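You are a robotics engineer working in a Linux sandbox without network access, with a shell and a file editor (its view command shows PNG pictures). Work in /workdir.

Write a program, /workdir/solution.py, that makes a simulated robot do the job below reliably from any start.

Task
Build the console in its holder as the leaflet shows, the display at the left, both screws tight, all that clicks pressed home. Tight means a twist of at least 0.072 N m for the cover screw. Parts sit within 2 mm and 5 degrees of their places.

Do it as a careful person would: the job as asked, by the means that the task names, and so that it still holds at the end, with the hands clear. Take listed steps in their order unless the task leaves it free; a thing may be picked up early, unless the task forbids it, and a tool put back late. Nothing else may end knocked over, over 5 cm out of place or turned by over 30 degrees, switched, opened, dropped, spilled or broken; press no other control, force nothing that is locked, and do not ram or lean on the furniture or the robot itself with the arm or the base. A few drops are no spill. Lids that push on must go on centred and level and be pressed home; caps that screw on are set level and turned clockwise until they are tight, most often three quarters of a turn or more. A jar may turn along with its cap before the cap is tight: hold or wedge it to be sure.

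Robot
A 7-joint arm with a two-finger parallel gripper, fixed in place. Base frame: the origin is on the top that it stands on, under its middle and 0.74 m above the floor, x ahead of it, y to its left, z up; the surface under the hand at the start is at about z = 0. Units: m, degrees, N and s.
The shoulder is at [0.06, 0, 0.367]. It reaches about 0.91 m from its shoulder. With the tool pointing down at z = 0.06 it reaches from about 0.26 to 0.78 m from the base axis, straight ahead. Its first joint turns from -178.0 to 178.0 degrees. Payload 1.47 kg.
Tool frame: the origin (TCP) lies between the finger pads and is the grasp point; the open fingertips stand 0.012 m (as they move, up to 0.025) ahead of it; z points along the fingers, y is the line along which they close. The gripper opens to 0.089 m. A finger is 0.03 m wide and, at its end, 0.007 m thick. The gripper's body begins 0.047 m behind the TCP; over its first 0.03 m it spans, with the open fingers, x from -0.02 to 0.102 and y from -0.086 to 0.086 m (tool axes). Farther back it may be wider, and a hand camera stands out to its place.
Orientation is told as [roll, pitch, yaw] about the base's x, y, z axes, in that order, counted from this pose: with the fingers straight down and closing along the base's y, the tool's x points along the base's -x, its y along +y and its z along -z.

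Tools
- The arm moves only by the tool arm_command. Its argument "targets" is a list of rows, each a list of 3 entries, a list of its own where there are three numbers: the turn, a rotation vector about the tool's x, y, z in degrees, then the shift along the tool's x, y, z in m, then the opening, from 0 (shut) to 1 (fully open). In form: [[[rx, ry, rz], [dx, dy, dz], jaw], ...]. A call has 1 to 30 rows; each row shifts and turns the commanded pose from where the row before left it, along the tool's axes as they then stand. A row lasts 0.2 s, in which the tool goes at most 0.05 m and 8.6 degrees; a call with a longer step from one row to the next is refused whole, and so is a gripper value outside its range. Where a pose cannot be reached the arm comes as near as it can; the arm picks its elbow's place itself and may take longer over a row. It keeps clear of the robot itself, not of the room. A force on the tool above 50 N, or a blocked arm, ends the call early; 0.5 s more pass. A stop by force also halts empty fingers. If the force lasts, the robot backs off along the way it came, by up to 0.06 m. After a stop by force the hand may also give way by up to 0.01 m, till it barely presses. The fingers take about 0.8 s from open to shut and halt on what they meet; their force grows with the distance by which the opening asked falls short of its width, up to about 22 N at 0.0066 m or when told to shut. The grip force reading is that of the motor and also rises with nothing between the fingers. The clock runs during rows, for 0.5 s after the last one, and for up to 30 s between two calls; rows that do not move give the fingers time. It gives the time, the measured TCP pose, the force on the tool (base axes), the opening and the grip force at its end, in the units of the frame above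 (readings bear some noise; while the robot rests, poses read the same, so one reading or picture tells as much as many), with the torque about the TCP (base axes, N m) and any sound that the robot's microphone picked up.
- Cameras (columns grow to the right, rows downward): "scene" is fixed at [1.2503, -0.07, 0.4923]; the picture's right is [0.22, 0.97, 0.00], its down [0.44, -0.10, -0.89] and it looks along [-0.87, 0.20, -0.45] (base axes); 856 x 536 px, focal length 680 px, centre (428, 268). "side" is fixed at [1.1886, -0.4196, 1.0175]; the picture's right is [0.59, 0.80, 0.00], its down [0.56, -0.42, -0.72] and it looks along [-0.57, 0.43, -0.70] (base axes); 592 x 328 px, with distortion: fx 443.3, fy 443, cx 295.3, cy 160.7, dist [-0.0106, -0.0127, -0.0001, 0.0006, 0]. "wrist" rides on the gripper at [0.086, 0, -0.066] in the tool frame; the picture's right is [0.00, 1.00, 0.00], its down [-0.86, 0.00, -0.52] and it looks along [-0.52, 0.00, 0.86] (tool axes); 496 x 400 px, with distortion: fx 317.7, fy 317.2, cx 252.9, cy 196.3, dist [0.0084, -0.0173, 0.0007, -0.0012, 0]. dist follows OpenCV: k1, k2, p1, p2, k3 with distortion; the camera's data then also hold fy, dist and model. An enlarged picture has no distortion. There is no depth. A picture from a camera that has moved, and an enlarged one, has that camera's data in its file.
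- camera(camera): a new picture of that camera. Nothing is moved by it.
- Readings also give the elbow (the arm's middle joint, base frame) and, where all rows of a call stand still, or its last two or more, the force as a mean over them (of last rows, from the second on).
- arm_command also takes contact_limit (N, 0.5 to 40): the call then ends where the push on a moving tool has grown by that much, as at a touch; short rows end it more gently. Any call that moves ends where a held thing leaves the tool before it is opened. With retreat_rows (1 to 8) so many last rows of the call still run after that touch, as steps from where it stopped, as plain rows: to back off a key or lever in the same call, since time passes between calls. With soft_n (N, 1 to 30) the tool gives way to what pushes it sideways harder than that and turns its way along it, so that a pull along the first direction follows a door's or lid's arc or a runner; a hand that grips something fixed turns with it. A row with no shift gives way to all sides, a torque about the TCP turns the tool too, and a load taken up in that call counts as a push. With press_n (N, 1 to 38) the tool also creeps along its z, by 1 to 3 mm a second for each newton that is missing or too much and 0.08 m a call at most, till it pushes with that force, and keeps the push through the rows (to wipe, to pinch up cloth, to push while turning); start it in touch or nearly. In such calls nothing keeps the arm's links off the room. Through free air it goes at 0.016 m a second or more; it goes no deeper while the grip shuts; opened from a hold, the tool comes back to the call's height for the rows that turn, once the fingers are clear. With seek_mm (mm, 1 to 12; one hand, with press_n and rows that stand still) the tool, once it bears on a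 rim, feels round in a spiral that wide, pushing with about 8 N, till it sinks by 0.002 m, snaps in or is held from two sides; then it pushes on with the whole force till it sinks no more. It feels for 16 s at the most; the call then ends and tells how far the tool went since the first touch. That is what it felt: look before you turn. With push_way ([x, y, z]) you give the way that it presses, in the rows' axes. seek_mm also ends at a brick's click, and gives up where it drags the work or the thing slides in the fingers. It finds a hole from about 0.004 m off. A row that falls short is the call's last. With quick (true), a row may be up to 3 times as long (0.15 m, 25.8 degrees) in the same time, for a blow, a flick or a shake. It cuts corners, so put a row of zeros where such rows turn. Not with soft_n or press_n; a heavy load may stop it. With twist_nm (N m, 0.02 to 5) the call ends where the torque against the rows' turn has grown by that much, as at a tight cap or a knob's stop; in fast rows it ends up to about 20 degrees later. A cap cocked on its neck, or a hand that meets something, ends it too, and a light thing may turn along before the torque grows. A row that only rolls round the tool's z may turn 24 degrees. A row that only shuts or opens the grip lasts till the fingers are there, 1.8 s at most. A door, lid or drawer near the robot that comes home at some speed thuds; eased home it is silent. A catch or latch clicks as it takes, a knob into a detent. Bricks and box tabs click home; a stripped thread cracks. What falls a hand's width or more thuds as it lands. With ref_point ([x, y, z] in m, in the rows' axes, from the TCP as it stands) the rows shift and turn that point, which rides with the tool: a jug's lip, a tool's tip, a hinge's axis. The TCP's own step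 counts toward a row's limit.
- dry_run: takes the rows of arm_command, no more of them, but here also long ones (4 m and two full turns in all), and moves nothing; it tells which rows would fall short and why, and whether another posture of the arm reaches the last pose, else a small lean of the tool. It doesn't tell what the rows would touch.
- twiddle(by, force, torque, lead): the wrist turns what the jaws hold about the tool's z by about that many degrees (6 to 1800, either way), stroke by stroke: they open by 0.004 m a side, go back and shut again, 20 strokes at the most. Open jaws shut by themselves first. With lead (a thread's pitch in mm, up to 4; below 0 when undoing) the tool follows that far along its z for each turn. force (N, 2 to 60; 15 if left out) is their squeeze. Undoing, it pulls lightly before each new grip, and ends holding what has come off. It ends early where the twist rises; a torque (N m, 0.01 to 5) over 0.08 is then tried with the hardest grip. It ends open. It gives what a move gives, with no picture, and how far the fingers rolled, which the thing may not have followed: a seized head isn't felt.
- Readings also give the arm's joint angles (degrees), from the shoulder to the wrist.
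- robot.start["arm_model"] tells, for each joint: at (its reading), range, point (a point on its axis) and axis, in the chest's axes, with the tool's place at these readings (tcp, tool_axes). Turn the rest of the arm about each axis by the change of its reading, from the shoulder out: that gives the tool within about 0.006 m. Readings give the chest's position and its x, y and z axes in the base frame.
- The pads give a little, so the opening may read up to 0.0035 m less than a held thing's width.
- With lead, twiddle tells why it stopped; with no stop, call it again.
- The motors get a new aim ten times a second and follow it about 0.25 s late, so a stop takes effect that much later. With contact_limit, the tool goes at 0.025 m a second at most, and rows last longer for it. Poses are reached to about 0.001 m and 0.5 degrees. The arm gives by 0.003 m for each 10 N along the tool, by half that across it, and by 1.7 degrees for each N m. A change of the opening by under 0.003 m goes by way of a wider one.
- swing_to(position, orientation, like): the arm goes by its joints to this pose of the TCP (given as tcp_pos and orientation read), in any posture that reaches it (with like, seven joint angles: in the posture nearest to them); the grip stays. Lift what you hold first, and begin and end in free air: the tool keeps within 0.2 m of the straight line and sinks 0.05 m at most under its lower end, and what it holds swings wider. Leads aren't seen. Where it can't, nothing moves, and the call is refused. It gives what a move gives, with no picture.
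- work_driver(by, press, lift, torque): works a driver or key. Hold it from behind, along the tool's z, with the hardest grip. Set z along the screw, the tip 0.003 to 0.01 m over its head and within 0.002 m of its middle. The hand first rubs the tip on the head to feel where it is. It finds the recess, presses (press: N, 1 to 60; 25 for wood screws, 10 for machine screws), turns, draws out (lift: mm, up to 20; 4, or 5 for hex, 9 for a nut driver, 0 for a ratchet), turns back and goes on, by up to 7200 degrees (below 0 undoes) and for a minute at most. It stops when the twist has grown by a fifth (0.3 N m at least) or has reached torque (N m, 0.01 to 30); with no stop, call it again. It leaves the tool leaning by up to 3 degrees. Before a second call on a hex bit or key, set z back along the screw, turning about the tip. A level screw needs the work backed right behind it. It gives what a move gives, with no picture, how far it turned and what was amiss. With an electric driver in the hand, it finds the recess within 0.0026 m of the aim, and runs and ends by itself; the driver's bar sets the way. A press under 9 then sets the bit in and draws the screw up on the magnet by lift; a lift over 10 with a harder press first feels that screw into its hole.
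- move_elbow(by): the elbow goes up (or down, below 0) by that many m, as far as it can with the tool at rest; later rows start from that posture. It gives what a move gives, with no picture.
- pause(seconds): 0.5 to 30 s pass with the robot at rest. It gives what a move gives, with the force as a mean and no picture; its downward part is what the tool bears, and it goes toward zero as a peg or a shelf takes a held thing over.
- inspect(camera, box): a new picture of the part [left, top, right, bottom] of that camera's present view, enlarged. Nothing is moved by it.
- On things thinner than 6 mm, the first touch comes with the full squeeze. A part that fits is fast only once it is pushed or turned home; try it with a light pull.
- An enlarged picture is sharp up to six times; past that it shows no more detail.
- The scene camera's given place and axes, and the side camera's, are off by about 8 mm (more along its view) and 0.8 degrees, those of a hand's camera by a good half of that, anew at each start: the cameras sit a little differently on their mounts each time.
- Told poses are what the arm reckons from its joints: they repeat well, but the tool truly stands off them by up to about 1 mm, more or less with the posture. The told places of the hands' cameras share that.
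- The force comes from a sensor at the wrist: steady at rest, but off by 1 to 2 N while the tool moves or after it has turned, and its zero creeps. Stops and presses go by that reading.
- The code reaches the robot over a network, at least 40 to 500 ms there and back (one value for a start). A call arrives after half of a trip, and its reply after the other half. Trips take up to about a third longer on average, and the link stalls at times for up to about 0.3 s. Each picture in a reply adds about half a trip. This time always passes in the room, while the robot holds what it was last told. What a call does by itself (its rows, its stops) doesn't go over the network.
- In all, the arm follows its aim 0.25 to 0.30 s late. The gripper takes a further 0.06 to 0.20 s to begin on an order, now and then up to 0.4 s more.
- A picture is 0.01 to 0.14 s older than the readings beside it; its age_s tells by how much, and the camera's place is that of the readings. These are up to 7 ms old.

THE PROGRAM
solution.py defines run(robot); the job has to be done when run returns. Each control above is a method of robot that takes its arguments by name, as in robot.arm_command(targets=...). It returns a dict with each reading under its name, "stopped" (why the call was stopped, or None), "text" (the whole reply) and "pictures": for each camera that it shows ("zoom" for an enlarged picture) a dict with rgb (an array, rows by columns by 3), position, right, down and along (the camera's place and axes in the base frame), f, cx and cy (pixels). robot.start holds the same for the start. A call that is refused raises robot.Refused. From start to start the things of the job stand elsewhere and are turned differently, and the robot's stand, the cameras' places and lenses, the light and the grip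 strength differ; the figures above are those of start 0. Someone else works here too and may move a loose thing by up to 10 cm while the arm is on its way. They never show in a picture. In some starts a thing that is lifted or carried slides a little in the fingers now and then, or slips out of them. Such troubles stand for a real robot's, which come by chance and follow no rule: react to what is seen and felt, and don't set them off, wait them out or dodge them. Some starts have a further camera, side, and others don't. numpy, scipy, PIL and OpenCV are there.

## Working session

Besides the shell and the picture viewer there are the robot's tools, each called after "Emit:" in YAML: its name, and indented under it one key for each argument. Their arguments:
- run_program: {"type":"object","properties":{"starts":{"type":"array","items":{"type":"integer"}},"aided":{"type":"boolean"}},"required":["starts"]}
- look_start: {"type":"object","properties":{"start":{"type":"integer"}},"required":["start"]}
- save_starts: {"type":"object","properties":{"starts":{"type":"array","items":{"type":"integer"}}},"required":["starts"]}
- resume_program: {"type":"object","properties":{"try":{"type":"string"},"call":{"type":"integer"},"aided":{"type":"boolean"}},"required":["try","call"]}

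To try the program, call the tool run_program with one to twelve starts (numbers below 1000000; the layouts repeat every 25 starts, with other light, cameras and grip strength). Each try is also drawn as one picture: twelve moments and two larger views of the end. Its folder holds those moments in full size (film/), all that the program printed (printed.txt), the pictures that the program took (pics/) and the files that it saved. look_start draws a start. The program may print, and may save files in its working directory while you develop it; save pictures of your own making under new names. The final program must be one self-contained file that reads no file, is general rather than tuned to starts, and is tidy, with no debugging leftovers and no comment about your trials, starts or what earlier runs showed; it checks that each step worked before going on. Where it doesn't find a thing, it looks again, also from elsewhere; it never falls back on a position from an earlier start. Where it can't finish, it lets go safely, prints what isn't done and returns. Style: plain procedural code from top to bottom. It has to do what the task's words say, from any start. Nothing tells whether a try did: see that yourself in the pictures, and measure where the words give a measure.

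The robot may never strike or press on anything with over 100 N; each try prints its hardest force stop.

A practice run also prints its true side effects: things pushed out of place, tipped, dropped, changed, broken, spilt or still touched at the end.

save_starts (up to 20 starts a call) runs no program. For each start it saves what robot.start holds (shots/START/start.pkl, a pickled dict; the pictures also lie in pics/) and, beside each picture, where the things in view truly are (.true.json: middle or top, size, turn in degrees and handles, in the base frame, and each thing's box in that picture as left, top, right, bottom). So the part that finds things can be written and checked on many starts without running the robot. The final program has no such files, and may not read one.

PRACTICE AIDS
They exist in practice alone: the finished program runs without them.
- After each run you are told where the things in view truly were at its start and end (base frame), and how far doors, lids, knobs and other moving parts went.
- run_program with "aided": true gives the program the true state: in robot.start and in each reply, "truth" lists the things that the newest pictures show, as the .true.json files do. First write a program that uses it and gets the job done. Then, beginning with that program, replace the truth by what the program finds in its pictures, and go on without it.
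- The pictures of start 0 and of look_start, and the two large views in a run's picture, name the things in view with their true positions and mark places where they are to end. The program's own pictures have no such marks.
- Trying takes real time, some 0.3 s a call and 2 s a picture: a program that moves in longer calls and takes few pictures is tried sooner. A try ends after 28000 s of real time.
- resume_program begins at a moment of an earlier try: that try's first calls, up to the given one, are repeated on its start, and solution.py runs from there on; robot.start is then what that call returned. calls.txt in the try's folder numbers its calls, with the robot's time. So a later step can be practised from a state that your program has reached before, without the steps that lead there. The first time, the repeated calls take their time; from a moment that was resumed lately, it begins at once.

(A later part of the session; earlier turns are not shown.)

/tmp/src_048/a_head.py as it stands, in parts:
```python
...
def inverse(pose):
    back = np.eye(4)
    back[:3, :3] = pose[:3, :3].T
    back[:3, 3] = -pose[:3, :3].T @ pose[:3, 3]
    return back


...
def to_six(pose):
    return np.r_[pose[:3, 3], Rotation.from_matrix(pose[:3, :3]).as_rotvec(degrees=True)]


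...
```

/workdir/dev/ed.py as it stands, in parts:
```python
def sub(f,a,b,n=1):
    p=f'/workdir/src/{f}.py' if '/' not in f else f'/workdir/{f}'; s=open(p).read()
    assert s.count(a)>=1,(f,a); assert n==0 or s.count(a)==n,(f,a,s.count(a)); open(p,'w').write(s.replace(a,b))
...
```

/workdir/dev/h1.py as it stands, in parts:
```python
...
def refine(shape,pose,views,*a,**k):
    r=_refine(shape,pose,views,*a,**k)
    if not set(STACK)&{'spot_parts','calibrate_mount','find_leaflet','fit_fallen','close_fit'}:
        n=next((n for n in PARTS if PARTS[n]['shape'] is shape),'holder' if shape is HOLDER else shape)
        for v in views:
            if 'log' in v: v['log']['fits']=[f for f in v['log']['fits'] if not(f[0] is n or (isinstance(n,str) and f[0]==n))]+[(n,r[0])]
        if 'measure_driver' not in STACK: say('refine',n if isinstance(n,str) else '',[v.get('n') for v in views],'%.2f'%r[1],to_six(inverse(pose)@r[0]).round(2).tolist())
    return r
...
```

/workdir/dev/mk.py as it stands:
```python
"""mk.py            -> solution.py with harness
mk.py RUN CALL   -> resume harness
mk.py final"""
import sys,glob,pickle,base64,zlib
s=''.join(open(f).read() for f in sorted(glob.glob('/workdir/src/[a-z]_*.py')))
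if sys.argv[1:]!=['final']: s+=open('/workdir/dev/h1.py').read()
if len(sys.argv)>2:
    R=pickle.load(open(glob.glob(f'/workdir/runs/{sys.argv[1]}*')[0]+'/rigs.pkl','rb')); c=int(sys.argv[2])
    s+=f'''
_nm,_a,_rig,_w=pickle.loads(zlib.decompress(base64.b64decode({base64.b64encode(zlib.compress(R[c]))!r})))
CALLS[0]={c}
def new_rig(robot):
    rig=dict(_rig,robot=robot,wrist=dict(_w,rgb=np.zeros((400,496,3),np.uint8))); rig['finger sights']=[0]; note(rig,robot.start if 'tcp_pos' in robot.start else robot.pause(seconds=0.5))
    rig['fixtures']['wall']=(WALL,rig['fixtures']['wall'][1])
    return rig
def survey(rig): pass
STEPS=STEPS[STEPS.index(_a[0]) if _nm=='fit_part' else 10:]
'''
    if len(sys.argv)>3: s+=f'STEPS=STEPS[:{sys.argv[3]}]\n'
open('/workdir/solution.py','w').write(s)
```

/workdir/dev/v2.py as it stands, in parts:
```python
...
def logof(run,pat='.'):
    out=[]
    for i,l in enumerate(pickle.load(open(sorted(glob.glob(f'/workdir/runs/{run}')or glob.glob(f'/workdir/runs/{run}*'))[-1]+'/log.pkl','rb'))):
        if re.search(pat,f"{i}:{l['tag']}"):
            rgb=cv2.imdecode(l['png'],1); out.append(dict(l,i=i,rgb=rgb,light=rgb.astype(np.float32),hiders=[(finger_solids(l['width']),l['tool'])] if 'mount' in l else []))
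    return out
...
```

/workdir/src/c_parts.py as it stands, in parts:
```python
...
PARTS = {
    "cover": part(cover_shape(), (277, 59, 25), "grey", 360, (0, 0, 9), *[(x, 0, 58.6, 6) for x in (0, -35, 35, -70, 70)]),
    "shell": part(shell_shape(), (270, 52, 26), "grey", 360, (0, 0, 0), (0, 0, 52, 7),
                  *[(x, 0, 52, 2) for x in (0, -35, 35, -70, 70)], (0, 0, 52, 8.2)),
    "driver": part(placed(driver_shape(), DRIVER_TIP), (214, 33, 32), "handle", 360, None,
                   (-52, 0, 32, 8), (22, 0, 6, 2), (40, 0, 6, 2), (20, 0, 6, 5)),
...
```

```bash
cd /workdir; cat src/h_grip.py
```

```text
# ---------------------------------------------------------------- taking things and setting them down

LEANS = (0, 15, -15, 24, -24, 32, -32, 40, 48, 56)
FINGER_ROOM = 9.0
EASY = 1.6


def room_for(rig, tool, points, things):
    """The gap that the hand keeps at this pose and on its last stretch there; below 0 if it does not fit."""
    if not in_reach(tool, 5) or not in_reach(tool @ shift(z=-STAND_OFF), 2):
        return -1.0
    near = [thing for thing in things[2:] if length(thing[1][:2, 3] - tool[:2, 3]) < 400 or thing[0] is WALL]
    stretch = [shift(z=lift) @ tool @ shift(z=-back) for lift in (0, LEAST_LIFT) for back in (0, 12, 28, STAND_OFF)]
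    for poses in ([tool], stretch):
        gaps = gaps_to(things[:2] + near, points, poses)
        room = min(gaps[1] / 2 - 2, gaps[2:].min() - 1.5) if gaps[0] > 0.4 else -1.0
        if room < 0:
            break
    return room


def effort(rig, tool, points, things):
    """The strain on the arm as it comes down to this pose; infinite if it cannot, or has failed to before."""
    if any(length(to_six(inverse(tool) @ other)) < 12 for other in rig["dead ends"]):
        return np.inf
    finals = clear_postures(rig, tool)
    way = finals and way_up(tool @ shift(z=-STAND_OFF), points, things)
    trails = [follow(rig, angles, [tool] + way) for angles in finals] if way else []
    return min((max(map(strain, trail)) for trail in trails if trail), default=np.inf)


def awkwardness(tool, room):
    return (roll_of(tool) / 140) ** 3 + tilt_of(tool @ DOWN) / 30 + 3 / (min(room, 10) + 1) + (not in_reach(tool, 15))


def workable(rig, name, options, limit=np.inf):
    """Of these (part's pose, grip, width, handicap), those that the hand can take, the easiest first."""
    things, rated = obstacles(rig, name), []
    hands = {width: hand_points(width + FINGER_ROOM) for width in {option[2] for option in options}}
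    for pose, grip, width, handicap in options:
        room = room_for(rig, pose @ grip, hands[width], things)
        if room > 0:
            rated.append((handicap + awkwardness(pose @ grip, room), pose, grip, width))
    for _, pose, grip, width in sorted(rated, key=lambda entry: entry[0]):
        if effort(rig, pose @ grip, hands[width], things) < limit:
            yield pose, grip, width


def ways_to_take(name, pose, grips):
    """These grips on a part, from each side from which it is the same."""
    return [(pose @ turn(z=spin), *grip) for grip in grips for spin in range(0, 360, PARTS[name]["period"] or 15)]


def moving_grips(name, pose):
    """All grips that serve to move a part, upright or leaning."""
    options, own = [], [(bulk(name), np.eye(4))]
    for rank, (place, hand_turn, width, height) in enumerate(PARTS[name]["grips"]):
        for yaw in range(0, 360, 15) if hand_turn is None else (hand_turn, hand_turn + 180):
            grips = [grip_pose(place, yaw, width, height, lean) for lean in LEANS]
            options += [(pose, grip, width, 0.4 * rank) for grip in grips if gaps_to(own, HAND_BODY, [grip])[0] > 2]
    return options


def grip_pose(place, yaw, width, height, lean=0.0, low=True):
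    """The tool's pose in a part's frame. A leaning hand takes the part with the low or the high corners of its fingers."""
    inset = min(12.0, (1.2 + width / 12) / max(np.tan(np.radians(abs(lean))), 1e-6)) if low else 3.0
    side = 1 if (lean >= 0) == low else -1
    corner = upright(place, 0, height + 3, yaw) @ DOWN @ shift(-side * inset)
    return corner @ turn(y=lean) @ shift(side * 12, 0, 3 - tip_reach(width))


def free_spots(rig, name, near):
    """Places on the table with nothing close by, within easy reach; the handiest first."""
    things, spots = obstacles(rig, name)[1:], []
    for bearing in range(-90, 97, 6):
        for distance in range(290, 651, 45):
            spot = upright(*SHOULDER[:2], 0, bearing) @ shift(distance)
            if cv2.pointPolygonTest(rig["table"], tuple(spot[:2, 3]), True) > 45:
                room, from_wall = (gaps_to(some, [(0, 0, 3)], [spot]).min() for some in (things, [rig["fixtures"]["wall"]]))
                cost = 0.3 * length((spot - near)[:2, 3]) + abs(distance - 470) - 3 * min(room, 90) - min(from_wall, 300)
                spots += [(cost, spot)] * int(room > 36)
    return [spot for _, spot in sorted(spots, key=lambda entry: entry[0])]


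def resting_places(rig, name, grips):
    """Poses on the table in which a part lies free and can be taken with one of the wanted grips."""
    pose, things, size = rig["poses"][name], obstacles(rig, name)[1:], PARTS[name]["size"]
    for spot in free_spots(rig, name, pose)[:30]:
        for yaw in (0, 30, -30, 60, -60, 90, -90, 135, -135, 180):
            goal = spot @ turn(z=yaw_of(pose) - bearing_of(pose) + yaw)
            on_table = all(cv2.pointPolygonTest(rig["table"], tuple(point[:2]), True) > 25 for point in corners(size, goal))
            if on_table and gaps_to(things, part_points(name), [goal]).min() > 18:
                if next(workable(rig, name, ways_to_take(name, goal, grips), EASY), None):
                    yield goal


def plan_move(rig, name, goals):
    """A grip on the part where it lies, and the first of the goals at which that grip can set it down; or None."""
    grips = list(islice(workable(rig, name, moving_grips(name, rig["poses"][name])), 10))
    for goal in goals if grips else ():
        for pose, grip, width in grips:
            if next(workable(rig, name, [(goal, grip, width, 0)]), None):
                return (pose, grip, width), goal
    return None


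def forget(rig, name):
    rig["last seen"][name.removeprefix("toppled ")] = rig["poses"].pop(name)


def close_view(rig, name, pose, margin):
    view = look(rig, corners(PARTS[name]["size"], pose, margin))
    view["hiders"] += shapes_near(rig, name, pose)
    return view


def asides(rig, tool):
    """Poses near this one from which the camera sees the same spot from another side."""
    points, things, seeds = hand_points(rig["width"]), obstacles(rig), postures(rig, tool)[:1]
    poses = [tool @ shift(x, 0, -25) for x in (-60, 50)]
    return [pose for pose in poses if in_reach(pose, 8) and any(posture(rig, pose, seed) is not None for seed in seeds)
            and gaps_to(things, points, between(tool, [pose], 20)).min() > 8]


def apart(name, first, second):
    """How far a part's corners are, at the most, from one of these poses to the other."""
    return length(corners(PARTS[name]["size"], first) - corners(PARTS[name]["size"], second)).max()


def close_fit(name, pose, views):
    """Fits a part to close views: where it is expected, or else where the last view shows it better."""
    shape, size, period = (PARTS[name][key] for key in ("shape", "size", "period"))
    askew = 3 if tilt_of(pose) > 0.5 else 0.01
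    spread = 3, 3, 1 + askew, askew, askew, 3 if period else 0.01
    matched = match(name, either_way(name, pose), views[-1], (12, 12), 90 if size[0] < 30 else 6)[0]
    expected, elsewhere = refine(shape, pose, views, spread, reach=2.0), refine(shape, matched, views, spread, reach=1.2)
    found, share = elsewhere if elsewhere[1] > expected[1] + 0.03 * (apart(name, elsewhere[0], pose) > 7) else expected
    return found, min(share, refine(shape, found, views[-1:], spread)[1] + 0.08)


def approach(rig, name, pose, grip):
    """Brings the hand before a part and measures it from two sides. Gives its pose, or None if it is not as expected."""
    before = pose @ grip @ shift(z=-STAND_OFF)
    if not any(travel(rig, tool, pose @ grip) for tool in asides(rig, before) + [before]):
        rig["dead ends"].append(pose @ grip)
        return None
    views = [close_view(rig, name, pose, 14)]
    found, share = close_fit(name, pose, views)
    if share > FITS - 0.1 and apart(name, found, pose) < 7:
        move(rig, [before, found @ grip @ shift(z=-30)])
        views.append(close_view(rig, name, found, 4))
        found, share = close_fit(name, found, views)
        if share > FITS + 0.05 and apart(name, found, pose) < 9:
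            return found
    rig["poses"][name] = found if share > FITS + 0.05 else pose
    if share <= FITS + 0.05:
        rig["misses"].append((PARTS[name]["size"], pose))
        forget(rig, name)
    return None


def take(rig, name, pose, grip, width):
    """Picks a part up; tells whether the hand holds it."""
    rise(rig)
    set_fingers(rig, width + FINGER_ROOM)
    found = approach(rig, name, pose, grip)
    if found is None:
        return False
    rig["poses"][name] = shift(z=pose[2, 3] - found[2, 3]) @ found
    goal = shift(z=np.clip(found[2, 3] - pose[2, 3], -0.5, 1)) @ rig["poses"][name] @ grip
    move(rig, [goal @ shift(z=-27)], settle=0)
    touch(rig, goal)
    if length((rig["tool"] - goal)[:3, 3]) < 3:
        set_fingers(rig, 0)
        if -(7 if name == "driver" and width > 10 else 3) < rig["width"] - width < 2.5:
            swivel = 1 if PARTS[name]["period"] else 0.01
            view = close_view(rig, name, found, 3)
            found = refine(PARTS[name]["shape"], found, [view], (1, 1, 0.01, 0.1, 0.1, swivel))[0]
            rig.update(holding=name, held=inverse(rig["tool"]) @ found, grip_width=rig["width"])
            rig["homes"].setdefault(name, upright(*found[:2, 3], 0, yaw_of(found)))
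            return True
        set_fingers(rig, width + FINGER_ROOM)
    move(rig, [goal @ shift(z=-STAND_OFF)], step=15.0)
    forget(rig, name)
    return False


def still_held(rig):
    """Whether the fingers still have the part; if not, it has to be looked for."""
    if rig["holding"] and rig["width"] < rig["grip_width"] - 3:
        rig["poses"][rig["holding"]] = rig["tool"] @ rig["held"]
        forget(rig, rig["holding"])
        rig["holding"] = None
    return rig["holding"] is not None


def check_grip(rig, view):
    """Measures how the part now sits between the fingers, in case it has slid."""
    shape, tool = PARTS[rig["holding"]]["shape"], rig["tool"]
    pads = tool @ shift(z=tip_reach(rig["width"]) - 5)
    pose, share = refine(shape, tool @ rig["held"], [view], (0.2, 0.5, 0.2, 0.3, 0.4, 0.5), pads)
    if share < 0.8:
        tilts = np.arange(-16, 17) * min(1.5, 100 / PARTS[rig["holding"]]["size"][0])
        slid = search(shape, [pads @ turn(y=tilt) @ inverse(pads) @ pose for tilt in tilts], [view], (9, 0, 7), pads)[0]
        slid, better = refine(shape, slid, [view], (2, 0.5, 2, 0.3, 3, 0.5), pads)
        pose = slid if better > max(FITS, share + 0.12) else pose
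    rig["held"] = inverse(tool) @ pose


def release(rig, pose, room=FINGER_ROOM):
    """Opens the fingers and draws them back from the part, which now has this pose."""
    rig["poses"][rig["holding"]] = pose
    rig["holding"], away = None, rig["aim"] @ shift(z=-STAND_OFF)
    set_fingers(rig, rig["width"] + room)
    if move(rig, [away], step=15.0, settle=1):
        swing(rig, away)


def lower(rig, goal):
    """Lowers what the hand holds in small steps till the table bears it."""
    move(rig, [shift(z=3) @ goal], step=5.0)
    tare = force(rig)[2]
    for height in np.arange(1.8, -3, -0.6):
        move(rig, [shift(z=height) @ goal], settle=1)
        if force(rig)[2] > tare + 0.6:
            break


def relocate(rig, name, grips):
    """Moves a part to where it can be taken with one of the grips. If the hand has no room, it moves a neighbour away."""
    loose = [other for other in rig["poses"] if other not in rig["built"] and other != name and PARTS[other]["grips"]]
    gaps = gaps_to([(bulk(other), rig["poses"][other]) for other in loose], part_points(name), [rig["poses"][name]])
    for mover in [name] + [other for gap, other in sorted(zip(gaps, loose)) if gap < 50]:
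        wanted = grips if mover == name else [option[1:] for option in moving_grips(mover, None)[:1]]
        plan = plan_move(rig, mover, resting_places(rig, mover, wanted))
        if plan:
            if take(rig, mover, *plan[0]):
                set_down(rig, plan[1])
            return
    raise RuntimeError(f"the hand has no room to move the {name}")


def carry(rig, goal):
    """Takes the held part to a pose; tells whether it is still held."""
    for _ in range(3):
        arrived = travel(rig, goal @ inverse(rig["held"]))
        if not still_held(rig) or arrived:
            return still_held(rig)
    raise RuntimeError(f"the arm found no way to carry the {rig['holding']}")


def set_down(rig, goal):
    if not carry(rig, shift(z=18) @ goal):
        return False
    check_grip(rig, close_view(rig, rig["holding"], rig["tool"] @ rig["held"], 8))
    lower(rig, goal @ inverse(rig["held"]))
    release(rig, goal)
    return True
```

```bash
cd /workdir; export OMP_NUM_THREADS=1 OPENBLAS_NUM_THREADS=1; python dev/v3.py 2 1 1 049_start138:49,50 2>&1 | head; cat dev/v3.py | head -50; cat dev/v2.py | head -30
```

```text
"""v3.py COLS SCALE FIT RUN:i,j RUN:k"""
import sys; AA=sys.argv[1:]; sys.argv=['x']
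exec(open('/workdir/dev/v2.py').read())
V=[dict(v,run=a.split(':')[0]) for a in AA[3:] for v in logof(a.split(':')[0],'^('+a.split(':')[1].replace(',','|')+'):')]; sc=float(AA[1])
ims=[overlay(v,[(shape_of(n),T) for n,T in v['fits']] if AA[2]=='1' else [],max(1,int(sc)),.7) for v in V]
ims=[cv2.resize(i,ims[0].shape[1::-1],interpolation=cv2.INTER_AREA) for i in ims]
save(ims,int(AA[0]),min(sc,1),labels=[f"{v['run']} {v['i']}:{v['tag']}" for v in V])
import sys,pickle,glob,re,time
sys.path.insert(0,'/workdir/dev')
exec(open('/workdir/dev/vis.py').read())
for f in sorted(glob.glob('/workdir/src/*.py')): exec(open(f).read())
def logof(run,pat='.'):
    out=[]
    for i,l in enumerate(pickle.load(open(sorted(glob.glob(f'/workdir/runs/{run}')or glob.glob(f'/workdir/runs/{run}*'))[-1]+'/log.pkl','rb'))):
        if re.search(pat,f"{i}:{l['tag']}"):
            rgb=cv2.imdecode(l['png'],1); out.append(dict(l,i=i,rgb=rgb,light=rgb.astype(np.float32),hiders=[(finger_solids(l['width']),l['tool'])] if 'mount' in l else []))
    return out
def shape_of(n): return n if not isinstance(n,str) else PARTS[n]['shape'] if n in PARTS else HOLDER
if __name__=='__main__' and sys.argv[0].endswith('v2.py'):
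    V=logof(sys.argv[1],sys.argv[2]); a=sys.argv[3:]+[None]*3; cols=int(a[0] or 4); sc=float(a[1] or 1)
    ims=[overlay(v,[] if a[2] else [(shape_of(n),T) for n,T in v['fits']],max(1,int(sc)),.7) for v in V]
    if any('mount' in v for v in V): ims=[i if 'mount' in v else cv2.resize(i[:,96:760],(496*max(1,int(sc)),400*max(1,int(sc))),interpolation=cv2.INTER_AREA) for i,v in zip(ims,V)]
    save(ims,cols,min(sc,1),labels=[f"{v['i']}:{v['tag']}" for v in V]); print(len(V))
```

View /workdir/view/m1.jpg

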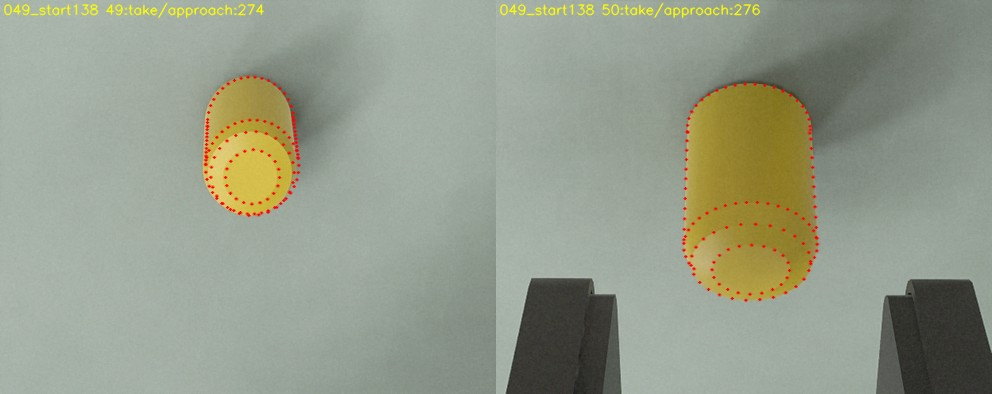

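```bash
cd /workdir; cat src/d_fit.py; grep -n "button" src/c_parts.py
```

```text
# ---------------------------------------------------------------- fitting shapes to pictures

def make_view(picture):
    """A picture without distortion, with its camera's pose as it was told."""
    rgb, f, fy = picture["rgb"], picture["f"], picture.get("fy", picture["f"])
    centre = np.array([picture["cx"], picture["cy"]]) - 0.5
    if np.any(picture.get("dist", 0)):
        lens = np.array([[f, 0, centre[0]], [0, fy, centre[1]], [0, 0, 1]])
        maps = cv2.initUndistortRectifyMap(lens, np.array(picture["dist"], float), None, lens,
                                           rgb.shape[1::-1], cv2.CV_32FC1)
        rgb = cv2.remap(rgb, *maps, cv2.INTER_CUBIC, borderMode=cv2.BORDER_REPLICATE)
    pose = shift(*1000 * np.array(picture["position"]))
    pose[:3, :3] = Rotation.from_matrix(np.c_[picture["right"], picture["down"], picture["along"]]).as_matrix()
    return {"rgb": rgb, "light": rgb.astype(np.float32), "f": np.array([f, fy]),
            "centre": centre, "told": pose, "pose": pose, "hiders": []}


def pixels(view, points):
    local = (np.asarray(points, float) - view["pose"][:3, 3]) @ view["pose"][:3, :3]
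    return view["centre"] + view["f"] * local[..., :2] / np.maximum(local[..., 2:], 1.0)


def on_level(view, uv, height):
    """Where the rays through these pixels meet a level plane."""
    flat = (np.asarray(uv, float) - view["centre"]) / view["f"]
    rays = np.concatenate([flat, np.ones_like(flat[..., :1])], -1) @ view["pose"][:3, :3].T
    eye = view["pose"][:3, 3]
    return eye + rays * (height - eye[2]) / np.minimum(rays[..., 2:], -1e-3)


def inside(view, uv, margin=2):
    rows, columns = view["rgb"].shape[:2]
    return np.all((uv > margin) & (uv < np.array([columns, rows]) - 1 - margin), -1)


def sample(image, uv):
    uv = np.asarray(uv, np.float32)
    grid = uv.reshape(len(uv), -1, 2)
    values = cv2.remap(image, grid[..., 0], grid[..., 1], cv2.INTER_LINEAR, borderMode=cv2.BORDER_REPLICATE)
    return values.reshape(uv.shape[:-1] + image.shape[2:])


def hidden(points, eye, things):
    """Which points lie behind a solid of these (shape, pose) pairs, seen from the eye."""
    covered = np.zeros(len(points), bool)
    for shape, pose in things:
        back = inverse(pose)
        local = apply(back, points)
        rays = apply(back, eye) - local
        for kind, normals, limits in shape:
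            if kind == "solid":
                rate = normals @ rays.T + 1e-9
                cut = (limits[:, None] - 0.12 - normals @ local.T) / rate
                covered |= np.where(rate < 0, cut, 0).max(0, initial=0) < np.where(rate > 0, cut, 1).min(0, initial=1)
    return covered


def outline(shape, pose, view, others=()):
    """Points on the edges that the view can show, and the edges' directions, in the shape's frame."""
    eye = apply(inverse(pose), view["pose"][:3, 3])
    points, ways = [], []
    for kind, first, second in shape:
        if kind == "edge":
            points.append(first)
            ways.append(second)
        elif kind == "post":
            across = np.cross(second, eye - first[0, :3])
            cos = first[:, 3:] / max(length(across), 1e-6)
            for side in (-1, 1) if cos.max() < 0.66 else ():
                points.append(first[:, :3] + cos * (cos * np.cross(across, second) + side * np.sqrt(1 - cos ** 2) * across))
                ways.append(np.tile(second, (len(first), 1)))
    points, ways = np.concatenate(points), np.concatenate(ways)
    keep = inside(view, pixels(view, apply(pose, points)), 4)
    keep &= np.abs(np.sum(ways * (eye - points), 1)) < 0.985 * length(eye - points)
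    points, ways = points[keep], ways[keep]
    keep = ~hidden(apply(pose, points), view["pose"][:3, 3], [(shape, pose), *view["hiders"], *others])
    return points[keep], ways[keep]


def outlines(shape, pose, views, others, most=10000):
    """Each view that shows enough of the shape, with so many points of its outline at the most, and their directions."""
    seen = []
    for view in views:
        points, ways = outline(shape, pose, view, others)
        thinned = np.linspace(0, len(points) - 1, min(len(points), most)).round().astype(int)
        seen += [(view, points[thinned], ways[thinned])] * (len(points) >= 8)
    return seen


def drawn(view, pose, points, ways):
    """The pixels of edge points, and the edges' normals in the picture."""
    uv = pixels(view, apply(pose, points))
    along = pixels(view, apply(pose, points + 0.1 * ways)) - uv
    return uv, along[:, ::-1] * [1, -1] / (length(along)[:, None] + 1e-12)


def nearest_edges(view, uv, normals, reach):
    """How far along each normal the likeliest edge lies (pixels), and how clear it is (0 to 1)."""
    steps = np.arange(-np.ceil(reach) - 2, np.ceil(reach) + 2.1, 0.5)
    sideways = (normals[:, ::-1] * [1, -1])[:, None, None] * np.array([-2.0, -1.0, 0.0, 1.0, 2.0])[:, None]
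    profile = sample(view["light"], uv[:, None, None] + normals[:, None, None] * steps[:, None, None] + sideways).mean(2)
    slope = length(profile[:, 4:] + profile[:, 3:-1] - profile[:, 1:-3] - profile[:, :-4]) / 3
    before, middle, after, steps = slope[:, :-2], slope[:, 1:-1], slope[:, 2:], steps[3:-3]
    contrast = middle / (profile[:, 3:-3].mean(2) + 40)
    clear = contrast ** 2 / (contrast ** 2 + 0.025 ** 2)
    merit = (middle >= before) * (middle > after) * clear * contrast ** 0.3 * np.exp(-(steps / reach) ** 2)
    best = np.arange(len(uv)), merit.argmax(1)
    bend = np.minimum(before[best] - 2 * middle[best] + after[best], -1e-9)
    found = merit[best] > 0
    return (steps[best[1]] + 0.25 * (before[best] - after[best]) / bend) * found, clear[best] * found


def gap_rates(view, pose, points, normals, frame):
    """How far the points move along their normals as the shape shifts along, and turns about, the frame's axes."""
    local = apply(inverse(frame) @ pose, points)
    uv = pixels(view, apply(frame, local))
    moved = [pixels(view, apply(frame @ from_six(0.01 * unit), local)) for unit in np.eye(6)]
    return np.sum((moved - uv) * normals, -1).T / 0.01


def scale_at(view, point):
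    """Pixels to the millimetre at a point."""
    return view["f"][0] / max(1.0, (point - view["pose"][:3, 3]) @ view["pose"][:3, 2])


def edge_gaps(view, pose, points, ways, reach, slack=0.14):
    """For edge points: their normals in the picture, the gaps to the nearest edges, weights, and which are met."""
    uv, normals = drawn(view, pose, points, ways)
    scale = scale_at(view, apply(pose, points.mean(0)))
    width = max(1.6, 1.15 * slack * scale, reach * scale)
    gaps, clear = nearest_edges(view, uv, normals, width)
    weights = clear * np.maximum(0, 1 - (gaps / (1.1 * width)) ** 2) ** 2 / (0.8 + 0.06 * scale) ** 2
    return normals, gaps, weights, (np.abs(gaps) < max(0.9, slack * scale)) * np.minimum(1, 1.6 * clear)


def refine(shape, pose, views, spread, frame=None, reach=0.8, others=(), expected=None):
    """Draws a shape onto the nearest edges of the views.

    spread tells how far it may be from the expected pose along and about the frame's axes.
    Returns the pose and the share of its outline that lies on edges.
    """
    frame = pose if frame is None else frame
    stiffness = 1 / np.maximum(np.array(spread, float), 1e-4) ** 2
    expected = pose if expected is None else expected
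    share, seen, slack = 0.0, [], 0.32 if any(shape is rough for rough in ROUGH_SHAPES) else 0.14
    for index, narrowing in enumerate((1, 1, 0.7, 0.5, 0.35, 0.25, 0.2, 0.2)):
        if index in (0, 3):
            seen = outlines(shape, pose, views, others)
            if not seen:
                return pose, 0.0
        matrix = np.diag(stiffness)
        pull = -stiffness * to_six(inverse(frame) @ pose @ inverse(expected) @ frame)
        hits = []
        for view, points, ways in seen:
            normals, gaps, weights, met = edge_gaps(view, pose, points, ways, reach * narrowing, slack)
            rates = gap_rates(view, pose, points, normals, frame)
            matrix += rates.T @ (rates * weights[:, None])
            pull += rates.T @ (gaps * weights)
            hits.append(met)
        pose = frame @ from_six(np.linalg.solve(matrix, pull)) @ inverse(frame) @ pose
        share = np.concatenate(hits).mean()
    return from_six(to_six(pose)), share


def edge_maps(view, shrink):
    """How clear an edge is (0 to 255) at each pixel of the shrunk picture, for each of twelve directions."""
    if ("maps", shrink) not in view:
        tone = np.log(view["light"] + 40)
        tone = cv2.resize(tone, None, fx=1 / shrink, fy=1 / shrink, interpolation=cv2.INTER_AREA)
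        tone = cv2.GaussianBlur(tone, (0, 0), 0.6)
        tone -= 0.8 * cv2.GaussianBlur(tone, (0, 0), 3.0)
        du, dv = cv2.Sobel(tone, -1, 1, 0, scale=0.125), cv2.Sobel(tone, -1, 0, 1, scale=0.125)
        uu, uv, vv = (du * du).sum(2), (du * dv).sum(2), (dv * dv).sum(2)
        floor = 0.02 ** 2 + 0.5 * cv2.GaussianBlur(uu + vv, (0, 0), 2.0)
        maps = []
        for angle in np.arange(12) * np.pi / 12:
            cos, sin = float(np.cos(angle)), float(np.sin(angle))
            power = uu * cos * cos + 2 * uv * cos * sin + vv * sin * sin
            clear = cv2.GaussianBlur(power / (power + floor) * (power / (uu + vv + 1e-9)) ** 4, (0, 0), 0.7)
            maps.append(np.pad(255 * clear + 0.5, 1).astype(np.uint8))
        view["maps", shrink] = np.array(maps)
    return view["maps", shrink]


def edge_merits(view, pose, points, ways, shifts, shrink):
    """For each of the shifts, the summed clearness of the edges that the shifted points lie on."""
    maps, normals = edge_maps(view, shrink), drawn(view, pose, points, ways)[1]
    index = np.round(np.arctan2(normals[:, 1:], normals[:, :1]) * 12 / np.pi).astype(np.int32) % 12
    local = apply(inverse(view["pose"]) @ pose, points).T.astype(np.float32)[:, :, None]
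    moves = (shifts @ view["pose"][:3, :3]).T.astype(np.float32)
    nearness = 1 / (local[2] + moves[2])
    for axis, limit in ((1, maps.shape[1]), (0, maps.shape[2])):
        place = (local[axis] + moves[axis]) * nearness * float(view["f"][axis] / shrink)
        place += float((view["centre"][axis] + 0.5) / shrink + 1)
        index = index * limit + place.clip(0, limit - 1).astype(np.int32)
    return maps.take(index).sum(0, np.uint16) / 255


def search(shape, poses, views, spans, frame=np.eye(4), others=(), grain=0.5):
    """Tries each pose at every shift within the spans along the frame's axes; gives the best and its merit."""
    best, outlined = (poses[0], 0.0), None
    for pose in poses:
        if outlined is None or np.abs(pose - outlined)[:3, :3].max() > 0.15:
            outlined, seen = pose, outlines(shape, pose, views, others, 200)
        if seen:
            scale = scale_at(seen[0][0], apply(pose, seen[0][1].mean(0)))
            shrink = int(np.clip(round(grain * scale), 1, 12))
            grid = np.meshgrid(*[np.arange(-count, count + 1) for count in np.int32(np.array(spans) * scale / shrink)])
            shifts = np.stack(grid, -1).reshape(-1, 3) @ frame[:3, :3].T * shrink / scale
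            merit = sum(edge_merits(view, pose, points, ways, shifts, shrink) for view, points, ways in seen)
            merit /= sum(len(points) + 10 for _, points, _ in seen)
            if merit.max() > best[1]:
                best = shift(*shifts[merit.argmax()]) @ pose, float(merit.max())
    return best


127:def button(colour, x):
153:    "red button": button("red", 42),
154:    "yellow button": button("yellow", 21),
155:    "green button": button("green", 0),
165:    ("green button", 7), ("yellow button", 7), ("red button", 7), ("beeper", 6.5), ("knob", 11.7),
```

```bash
cd /workdir; cat src/a_head.py src/b_shape.py; cat dev/h1.py | head -120
```

```text
"""Builds the console in its holder, step by step as the leaflet shows.

Lengths are in millimetres and angles in degrees. A pose is a 4 x 4 matrix. A part's own
frame has its origin in the middle of its foot, with x along the console, toward its right.
"""
from itertools import islice

import cv2
import numpy as np
from scipy.sparse.csgraph import shortest_path
from scipy.spatial.transform import Rotation


# ---------------------------------------------------------------- poses

def shift(x=0.0, y=0.0, z=0.0):
    pose = np.eye(4)
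    pose[:3, 3] = x, y, z
    return pose


def turn(x=0.0, y=0.0, z=0.0):
    pose = np.eye(4)
    pose[:3, :3] = cv2.Rodrigues(np.radians([float(x), float(y), float(z)]))[0]
    return pose


def upright(x, y, z=0.0, yaw=0.0):
    return shift(x, y, z) @ turn(z=yaw)


def inverse(pose):
    back = np.eye(4)
    back[:3, :3] = pose[:3, :3].T
    back[:3, 3] = -pose[:3, :3].T @ pose[:3, 3]
    return back


def apply(pose, points):
    return np.asarray(points, float) @ pose[:3, :3].T + pose[:3, 3]


def from_six(six):
    return shift(*six[:3]) @ turn(*six[3:])


def to_six(pose):
    return np.r_[pose[:3, 3], Rotation.from_matrix(pose[:3, :3]).as_rotvec(degrees=True)]


def yaw_of(pose):
    return np.degrees(np.arctan2(pose[1, 0], pose[0, 0]))


def tilt_of(pose):
    return np.degrees(np.arccos(np.clip(pose[2, 2], -1, 1)))


def wrap(angle, period=360.0):
    return (angle + period / 2) % period - period / 2


def length(vector):
    return np.linalg.norm(vector, axis=-1)


# ---------------------------------------------------------------- shapes
# A shape is a list of items: edges that show in a picture ("edge"), round posts whose
# flanks show ("post"), and convex solids that hide what is behind them ("solid").

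def line(a, b, gap=1.5):
    a, b = np.array(a, float), np.array(b, float)
    count = max(2, int(round(length(b - a) / gap)))
    points = a + np.outer((np.arange(count) + 0.5) / count, b - a)
    return [("edge", points, np.tile((b - a) / length(b - a), (count, 1)))]


def rectangle(x, y, z, long, wide, gap=1.5):
    corners = [(x + i * long / 2, y + j * wide / 2, z) for i, j in ((-1, -1), (1, -1), (1, 1), (-1, 1))]
    return sum((line(corners[i - 1], corners[i], gap) for i in range(4)), [])


def circle(x, y, z, radius, count=32):
    angle = (np.arange(count) + 0.5) * 2 * np.pi / count
    cos, sin = np.cos(angle), np.sin(angle)
    return [("edge", np.c_[x + radius * cos, y + radius * sin, z + 0 * cos], np.c_[-sin, cos, 0 * cos])]


def solid_box(x, y, low, high, long, wide):
    limits = [x + long / 2, y + wide / 2, high, long / 2 - x, wide / 2 - y, -low]
    return [("solid", np.r_[np.eye(3), -np.eye(3)], np.array(limits, float))]


def solid_round(x, y, low, high, radius):
    angle = np.arange(20) * np.pi / 10
    normals = np.r_[np.c_[np.cos(angle), np.sin(angle), 0 * angle], [[0, 0, 1], [0, 0, -1]]]
    return [("solid", normals, np.r_[normals[:20] @ [x, y, 0] + 0.987 * radius, high, -low])]


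def block(x, y, low, high, long, wide, gap=1.5):
    items = rectangle(x, y, low, long, wide, gap) + rectangle(x, y, high, long, wide, gap)
    for i, j in ((-1, -1), (1, -1), (1, 1), (-1, 1)):
        items += line((x + i * long / 2, y + j * wide / 2, low), (x + i * long / 2, y + j * wide / 2, high), gap)
    return items + solid_box(x, y, low, high, long, wide)


def post(x, y, low, high, radius, count=8):
    heights = low + (high - low) * (np.arange(count) + 0.5) / count
    rings = np.array([(x, y, z, radius) for z in heights], float)
    return [("post", rings, np.array([0.0, 0.0, 1.0]))] + solid_round(x, y, low, high, radius)


def placed(shape, pose):
    """The same shape, taken to a pose."""
    items = []
    for kind, first, second in shape:
        if kind == "solid":
            items.append((kind, first @ pose[:3, :3].T, second + first @ pose[:3, :3].T @ pose[:3, 3]))
        else:
            items.append((kind, np.c_[apply(pose, first[:, :3]), first[:, 3:]], second @ pose[:3, :3].T))
    return items


# ---- dev harness
import pickle, time, traceback, base64, zlib
np.set_printoptions(precision=1,suppress=True,linewidth=200)
LOG=[]; STACK=[]; CALLS=[0]; NOW=[0.0]; TRACE=[]; RIGS={}
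def say(*a):
    TRACE.append('%4d %6.1f '%(CALLS[0],NOW[0])+'  '*len(STACK)+' '.join(str(x) for x in a))
def short(x):
    if isinstance(x,np.ndarray) and x.shape==(4,4):
        return '<%.1f %.1f %.1f y%.1f t%.1f>'%(*x[:3,3],yaw_of(x),min(tilt_of(x),tilt_of(x@DOWN)))
    if isinstance(x,(float,np.floating)): return '%.3g'%x if abs(x)<10 else '%.1f'%x
    if isinstance(x,(tuple,list)): return '('+' '.join(short(y) for y in x[:5])+')'
    if isinstance(x,dict) or callable(x) or hasattr(x,'__next__'): return ''
    return str(x)
def keep(rig,v,tag):
    LOG.append(dict({k:v[k] for k in('f','centre','pose','tool','told')},png=cv2.imencode('.png',v['rgb'])[1],tag=tag,width=rig['width'],mount=rig['mount'],fits=[])); v['log']=LOG[-1]; v['n']=len(LOG)-1
_look=look
def look(rig,points=None):
    v=_look(rig,points)
    if 'panorama' not in STACK: keep(rig,v,'/'.join(s[:9] for s in STACK[-2:])+':'+str(CALLS[0]))
    return v
_pan=panorama
def panorama(rig):
    STACK.append('panorama'); v=_pan(rig); STACK.pop(); keep(rig,v,'pan'); say('panorama',len(LOG)-1); return v
_refine=refine
def refine(shape,pose,views,*a,**k):
    r=_refine(shape,pose,views,*a,**k)
    if not set(STACK)&{'spot_parts','calibrate_mount','find_leaflet','fit_fallen','close_fit'}:
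        n=next((n for n in PARTS if PARTS[n]['shape'] is shape),'holder' if shape is HOLDER else shape)
        for v in views:
            if 'log' in v: v['log']['fits']=[f for f in v['log']['fits'] if not(f[0] is n or (isinstance(n,str) and f[0]==n))]+[(n,r[0])]
        if 'measure_driver' not in STACK: say('refine',n if isinstance(n,str) else '',[v.get('n') for v in views],'%.2f'%r[1],to_six(inverse(pose)@r[0]).round(2).tolist())
    return r
_cf=close_fit
def close_fit(n,pose,views):
    r=_cf(n,pose,views)
    for v in views: v['log']['fits']=[(n,r[0])]
    TRACE[-1]+=str([v['n'] for v in views]); return r
_ln=look_near
def look_near(rig,n,last,short):
    _ln(rig,n,last,short); f=known_form(rig,n)
    for l in LOG[-2:]: l['fits']=[(f,rig['poses'][f])] if f else []; l['near']=(n,last)
    return f,rig['poses'].get(f)
def traced(name,extra=None):
    f=globals()[name]
    def g(*a,**k):
        at=len(TRACE); say(name,*[short(x) for x in a]); STACK.append(name)
        try: r=f(*a,**k)
        finally: STACK.pop()
        tail='-> '+short(r)+(' '+extra(a[0]) if extra else '')
        if len(TRACE)==at+1: TRACE[-1]+=' '+tail
        else: say(name,tail)
        return r
    globals()[name]=g
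FORCE=lambda rig:'F%s w%.1f'%(force(rig),rig['width'])
for n in 'driver_in_line survey holder_bearing calibrate_mount find_leaflet travel approach relocate set_down put_in offer press_home looks_seated put_aside fetch tip_driver line_up_driver lay_driver_down put_driver_back plan_move tipping_site stand_up fell_into_seat lies_in_seat look_near fit_fallen close_fit'.split():
    if n in globals(): traced(n)
for n in 'take release lower push'.split(): traced(n,FORCE)
traced('check_grip',lambda rig:str(to_six(rig['held'])))
traced('measure_driver',lambda rig:str(driver_tip(rig)))
traced('drive',lambda rig:FORCE(rig)+' z%.1f'%rig['tool'][2,3])
traced('stroke')
_spot=spot_parts
def spot_parts(rig,views):
    had=set(rig['poses']); STACK.append('spot_parts'); _spot(rig,views); STACK.pop()
    for n in rig['poses']:
        if n not in had: say('spotted',n,short(rig['poses'][n]))
    for v in views: v['log']['fits']=list(rig['poses'].items())
    say('unknown:',[n for n in THINGS if not known_form(rig,n)])
_travel=travel
def travel(rig,goal,*a):
    state=dict({k:v for k,v in rig.items() if k not in('robot','reply','finger sights','wrist')},reply={'joint angles':rig['reply']['joint angles']}); state=pickle.dumps((state,goal)); c=CALLS[0]
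    ok=_travel(rig,goal,*a)
    if not ok: RIGS[-c]=state; say('!travel failed',-c,rig['reply']['joint angles'],short(rig['tool']))
    return ok
def marked(name):
    f=globals()[name]
    def g(rig,*a):
        RIGS[CALLS[0]]=pickle.dumps((name,a,{k:v for k,v in rig.items() if k not in('robot','reply','finger sights','wrist')},{k:v for k,v in rig['wrist'].items() if k in('f','centre','told')}))
        return f(rig,*a)
    globals()[name]=g; traced(name)
for n in('fit_part','tighten_screws','tighten'): marked(n)
class Spy:
    def __init__(s,r): s.r=r; s.start=r.start; s.Refused=r.Refused
    def __getattr__(s,k):
        def f(**a):
            CALLS[0]+=1
            try: r=getattr(s.r,k)(**a)
            except s.Refused as e: say('!REFUSED',k,str(e)[:200]); raise
            NOW[0]=r.get('time',NOW[0])
            if r.get('stopped') and 'contact_limit' not in a: say('!STOP',k,r['stopped'][:160])
            for l in r['text'].splitlines():
                if l.startswith('heard'): say('!'+l[:100] if 'snap' not in l else l[:60])
            return r
        return f
_run=run
def run(robot):
    t=time.process_time()
    try: _run(Spy(robot))
    except Exception: traceback.print_exc()
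    print('calls',CALLS[0],'time %.0f cpu %.0f'%(NOW[0],time.process_time()-t),'odd',sum('!' in l for l in TRACE))
    pickle.dump(LOG,open('log.pkl','wb')); pickle.dump(RIGS,open('rigs.pkl','wb')); open('trace.txt','w').write('\n'.join(TRACE)+'\n')
```

```bash
cd /workdir; export OMP_NUM_THREADS=1 OPENBLAS_NUM_THREADS=1; grep -n "^FITS\|ROUGH_SHAPES =" src/*.py; sed -n 120,169p src/c_parts.py; cat > dev/d9.py <<'E'
import sys; sys.argv=['x']
exec(open('/workdir/dev/v2.py').read())
V=logof('049_start138','^(49|50):')
n,T=V[1]['fits'][0]
sh=PARTS[n]['shape']; sp=(3,3,1,.01,.01,.01)
print(refine(sh,T,V,sp)[1])
for v in V:
    r=refine(sh,T,[v],sp); print(r[1],to_six(inverse(T)@r[0]).round(2))
E
python dev/d9.py
```

```text
src/c_parts.py:167:ROUGH_SHAPES = [PARTS[name]["shape"] for name in PARTS
src/g_find.py:4:FITS = 0.55

    seat: its place in the shell. A grip: its place along x, the turn of the hand (None: any), its width,
    and the height of the fingertips. The first grip is the one to fit it with; the others serve to move it.
    """
    return dict(shape=shape, size=size, colour=colour, period=period, seat=seat, grips=grips)


def button(colour, x):
    shape = turned_shape(7, 17.6, (6.2, 19.8), (4, 20.7))
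    return part(shape, (14, 14, 21), colour, 0, (x, 0, 15), (0, None, 14, 8), (0, None, 14, 13))


def toppled(name, radius, lean=90.0, lift=0.0):
    """A part as it lies on its side. The rim of its foot, of this radius, is at the low end of x and so far off the table."""
    wide, _, high = PARTS[name]["size"]
    lying = shift(-high / 2, 0, lift) @ turn(y=lean) @ shift(-radius) @ turn(z=90)
    return part(placed(PARTS[name]["shape"], lying), (high, wide, wide), PARTS[name]["colour"], 360, None,
                (0, 0, wide, 2), (0, 90, high - 0.5, 2))


PARTS = {
    "cover": part(cover_shape(), (277, 59, 25), "grey", 360, (0, 0, 9), *[(x, 0, 58.6, 6) for x in (0, -35, 35, -70, 70)]),
    "shell": part(shell_shape(), (270, 52, 26), "grey", 360, (0, 0, 0), (0, 0, 52, 7),
                  *[(x, 0, 52, 2) for x in (0, -35, 35, -70, 70)], (0, 0, 52, 8.2)),
    "driver": part(placed(driver_shape(), DRIVER_TIP), (214, 33, 32), "handle", 360, None,
                   (-52, 0, 32, 8), (22, 0, 6, 2), (40, 0, 6, 2), (20, 0, 6, 5)),
    "screw block": part(block(0, 0, 0, 14, 60, 24), (60, 24, 14), "blue", 180, None),
    "display board": part(board_shape(90, -40, 40) + block(0, 0, 1.6, 16.6, 59.8, 23.8), (90, 40, 17), "green", 360,
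                          (-68, 0, 6), (0, 0, 24, 8), (0, 90, 60, 6), (0, 0, 24, 10.5)),
    "key board": part(key_board_shape(), (104, 40, 33), "green", 360, (36, 0, 6),
                      (-4.5, 0, 12, 3), (32, None, 6, 17), (-25.5, 0, 12, 3), (-40, 0, 12, 3)),
    "safety tag": part(turned_shape(9, 7.4) + block(0, 0, 7.4, 23, 18.2, 5.8), (19, 19, 23), "red", 180,
                       (101, 0, 29.5), (0, 0, 6, 10), (0, 90, 18, 10), (0, None, 18, 1.5)),
    "red button": button("red", 42),
    "yellow button": button("yellow", 21),
    "green button": button("green", 0),
    "knob": part(turned_shape(11.7, 14.8, (11.2, 15.6)), (24, 24, 16), "grey", 0, (68, 0, 29.5), (0, None, 23.5, 6)),
    "beeper": part(turned_shape(6.5, 15.1, (1.2, 15.8)), (13, 13, 16), "dark", 0, (102, 0, 3), (0, None, 13, 9), (0, None, 13, 12)),
    "left screw": part(screw_shape(), (9, 9, 18), "busy", 0, (-124, 0, 19.8), (0, None, 9, 13)),
    "right screw": part(screw_shape(), (9, 9, 18), "busy", 0, (124, 0, 19.8), (0, None, 9, 13)),
    "window": part(window_shape(), (72, 34, 10), "hazy", 180, (-68, 0, 25.5), (0, 0, 34, 4.2), (0, 90, 71.5, 3)),
}
THINGS = list(PARTS)
SCREWS = ["left screw", "right screw"]
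PARTS.update({"toppled " + name: toppled(name, *manner) for name, *manner in (
    ("green button", 7), ("yellow button", 7), ("red button", 7), ("beeper", 6.5), ("knob", 11.7),
    ("left screw", 2.5, 81), ("right screw", 2.5, 81), ("safety tag", 9, 111, 2.7))})
ROUGH_SHAPES = [PARTS[name]["shape"] for name in PARTS
                if name.endswith(("knob", "tag", "driver", "toppled left screw", "toppled right screw"))]

0.5379525
0.9348938 [ 0.5   0.08  0.7  -0.    0.    0.  ]
0.89036405 [ 0.15 -0.2   0.21  0.   -0.   -0.  ]
```

```bash
cd /workdir; export OMP_NUM_THREADS=1 OPENBLAS_NUM_THREADS=1; cat > /tmp/e.py <<'E'
exec(open('/workdir/dev/ed.py').read())
sub('h_grip.py','''    return found, min(share, refine(shape, found, views[-1:], spread)[1] + 0.08)
''','''    singly = [refine(shape, found, [view], spread)[1] for view in views]
    return found, np.clip(share, min(singly) - 0.1, singly[-1] + 0.08)
''')
E
cat dev/ed.py; python /tmp/e.py; grep -n "singly" src/h_grip.py; (python dev/d3.py 0 3 12 2>&1 | tail -8) & (python dev/d3.py 7 13 19 2>&1 | tail -8); wait
```

```text
def sub(f,a,b,n=1):
    p=f'/workdir/src/{f}.py' if '/' not in f else f'/workdir/{f}'; s=open(p).read()
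    assert s.count(a)>=1,(f,a); assert n==0 or s.count(a)==n,(f,a,s.count(a)); open(p,'w').write(s.replace(a,b))
def redef(f,name,text):
    import re
    p=f'/workdir/src/{f}.py' if '/' not in f else f'/workdir/{f}'; s=open(p).read()
    m=re.search(rf'^def {name}\(.*?(?=^\S|\Z)',s.replace(f'def {name}(',f'def {name}(',1),re.S|re.M)
    i=s.index(f'def {name}('); m=re.search(r'^\S',s[i+4:].split('\n',1)[1],re.M); j=len(s) if m is None else i+4+len(s[i+4:].split('\n',1)[0])+1+m.start()
    open(p,'w').write(s[:i]+(text.strip('\n')+'\n\n\n' if text.strip() else '')+s[j:])
0 729 0 [44, 44, 44] ['The console is built.']
3 709 0 [33, 33, 33] ['The console is built.']
12 701 0 [35, 35, 35] ['The console is built.']
7 760 0 ['STOP fit_part/put_in/travel', 39, 39] ['The console is built.']
13 774 0 [53, 53, 53] ['The console is built.']
19 733 0 ['STOP relocate/set_down/travel', 38, 38] ['The console is built.']Traceback (most recent call last):
  File "/tmp/e.py", line 2, in <module>
    sub('h_grip.py','''    return found, min(share, refine(shape, found, views[-1:], spread)[1] + 0.08)
    ~~~^^^^^^^^^^^^^^^^^^^^^^^^^^^^^^^^^^^^^^^^^^^^^^^^^^^^^^^^^^^^^^^^^^^^^^^^^^^^^^^^^^^^^^^^^^^^^^^^
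    ''','''    singly = [refine(shape, found, [view], spread)[1] for view in views]
    ^^^^^^^^^^^^^^^^^^^^^^^^^^^^^^^^^^^^^^^^^^^^^^^^^^^^^^^^^^^^^^^^^^^^^^^^^^^^^^^
        return found, np.clip(share, min(singly) - 0.1, singly[-1] + 0.08)
        ^^^^^^^^^^^^^^^^^^^^^^^^^^^^^^^^^^^^^^^^^^^^^^^^^^^^^^^^^^^^^^^^^^
    ''')
    ^^^^
  File "<string>", line 2, in sub
FileNotFoundError: [Errno 2] No such file or directory: '/workdir/src/h_grip.py.py'
```

```bash
cd /workdir; sed -i "s/'h_grip.py'/'h_grip'/" /tmp/e.py; python /tmp/e.py; grep -n "singly" src/h_grip.py; python dev/mk.py; wc -l solution.py
```

```text
138:    singly = [refine(shape, found, [view], spread)[1] for view in views]
139:    return found, np.clip(share, min(singly) - 0.1, singly[-1] + 0.08)
2174 solution.py
```

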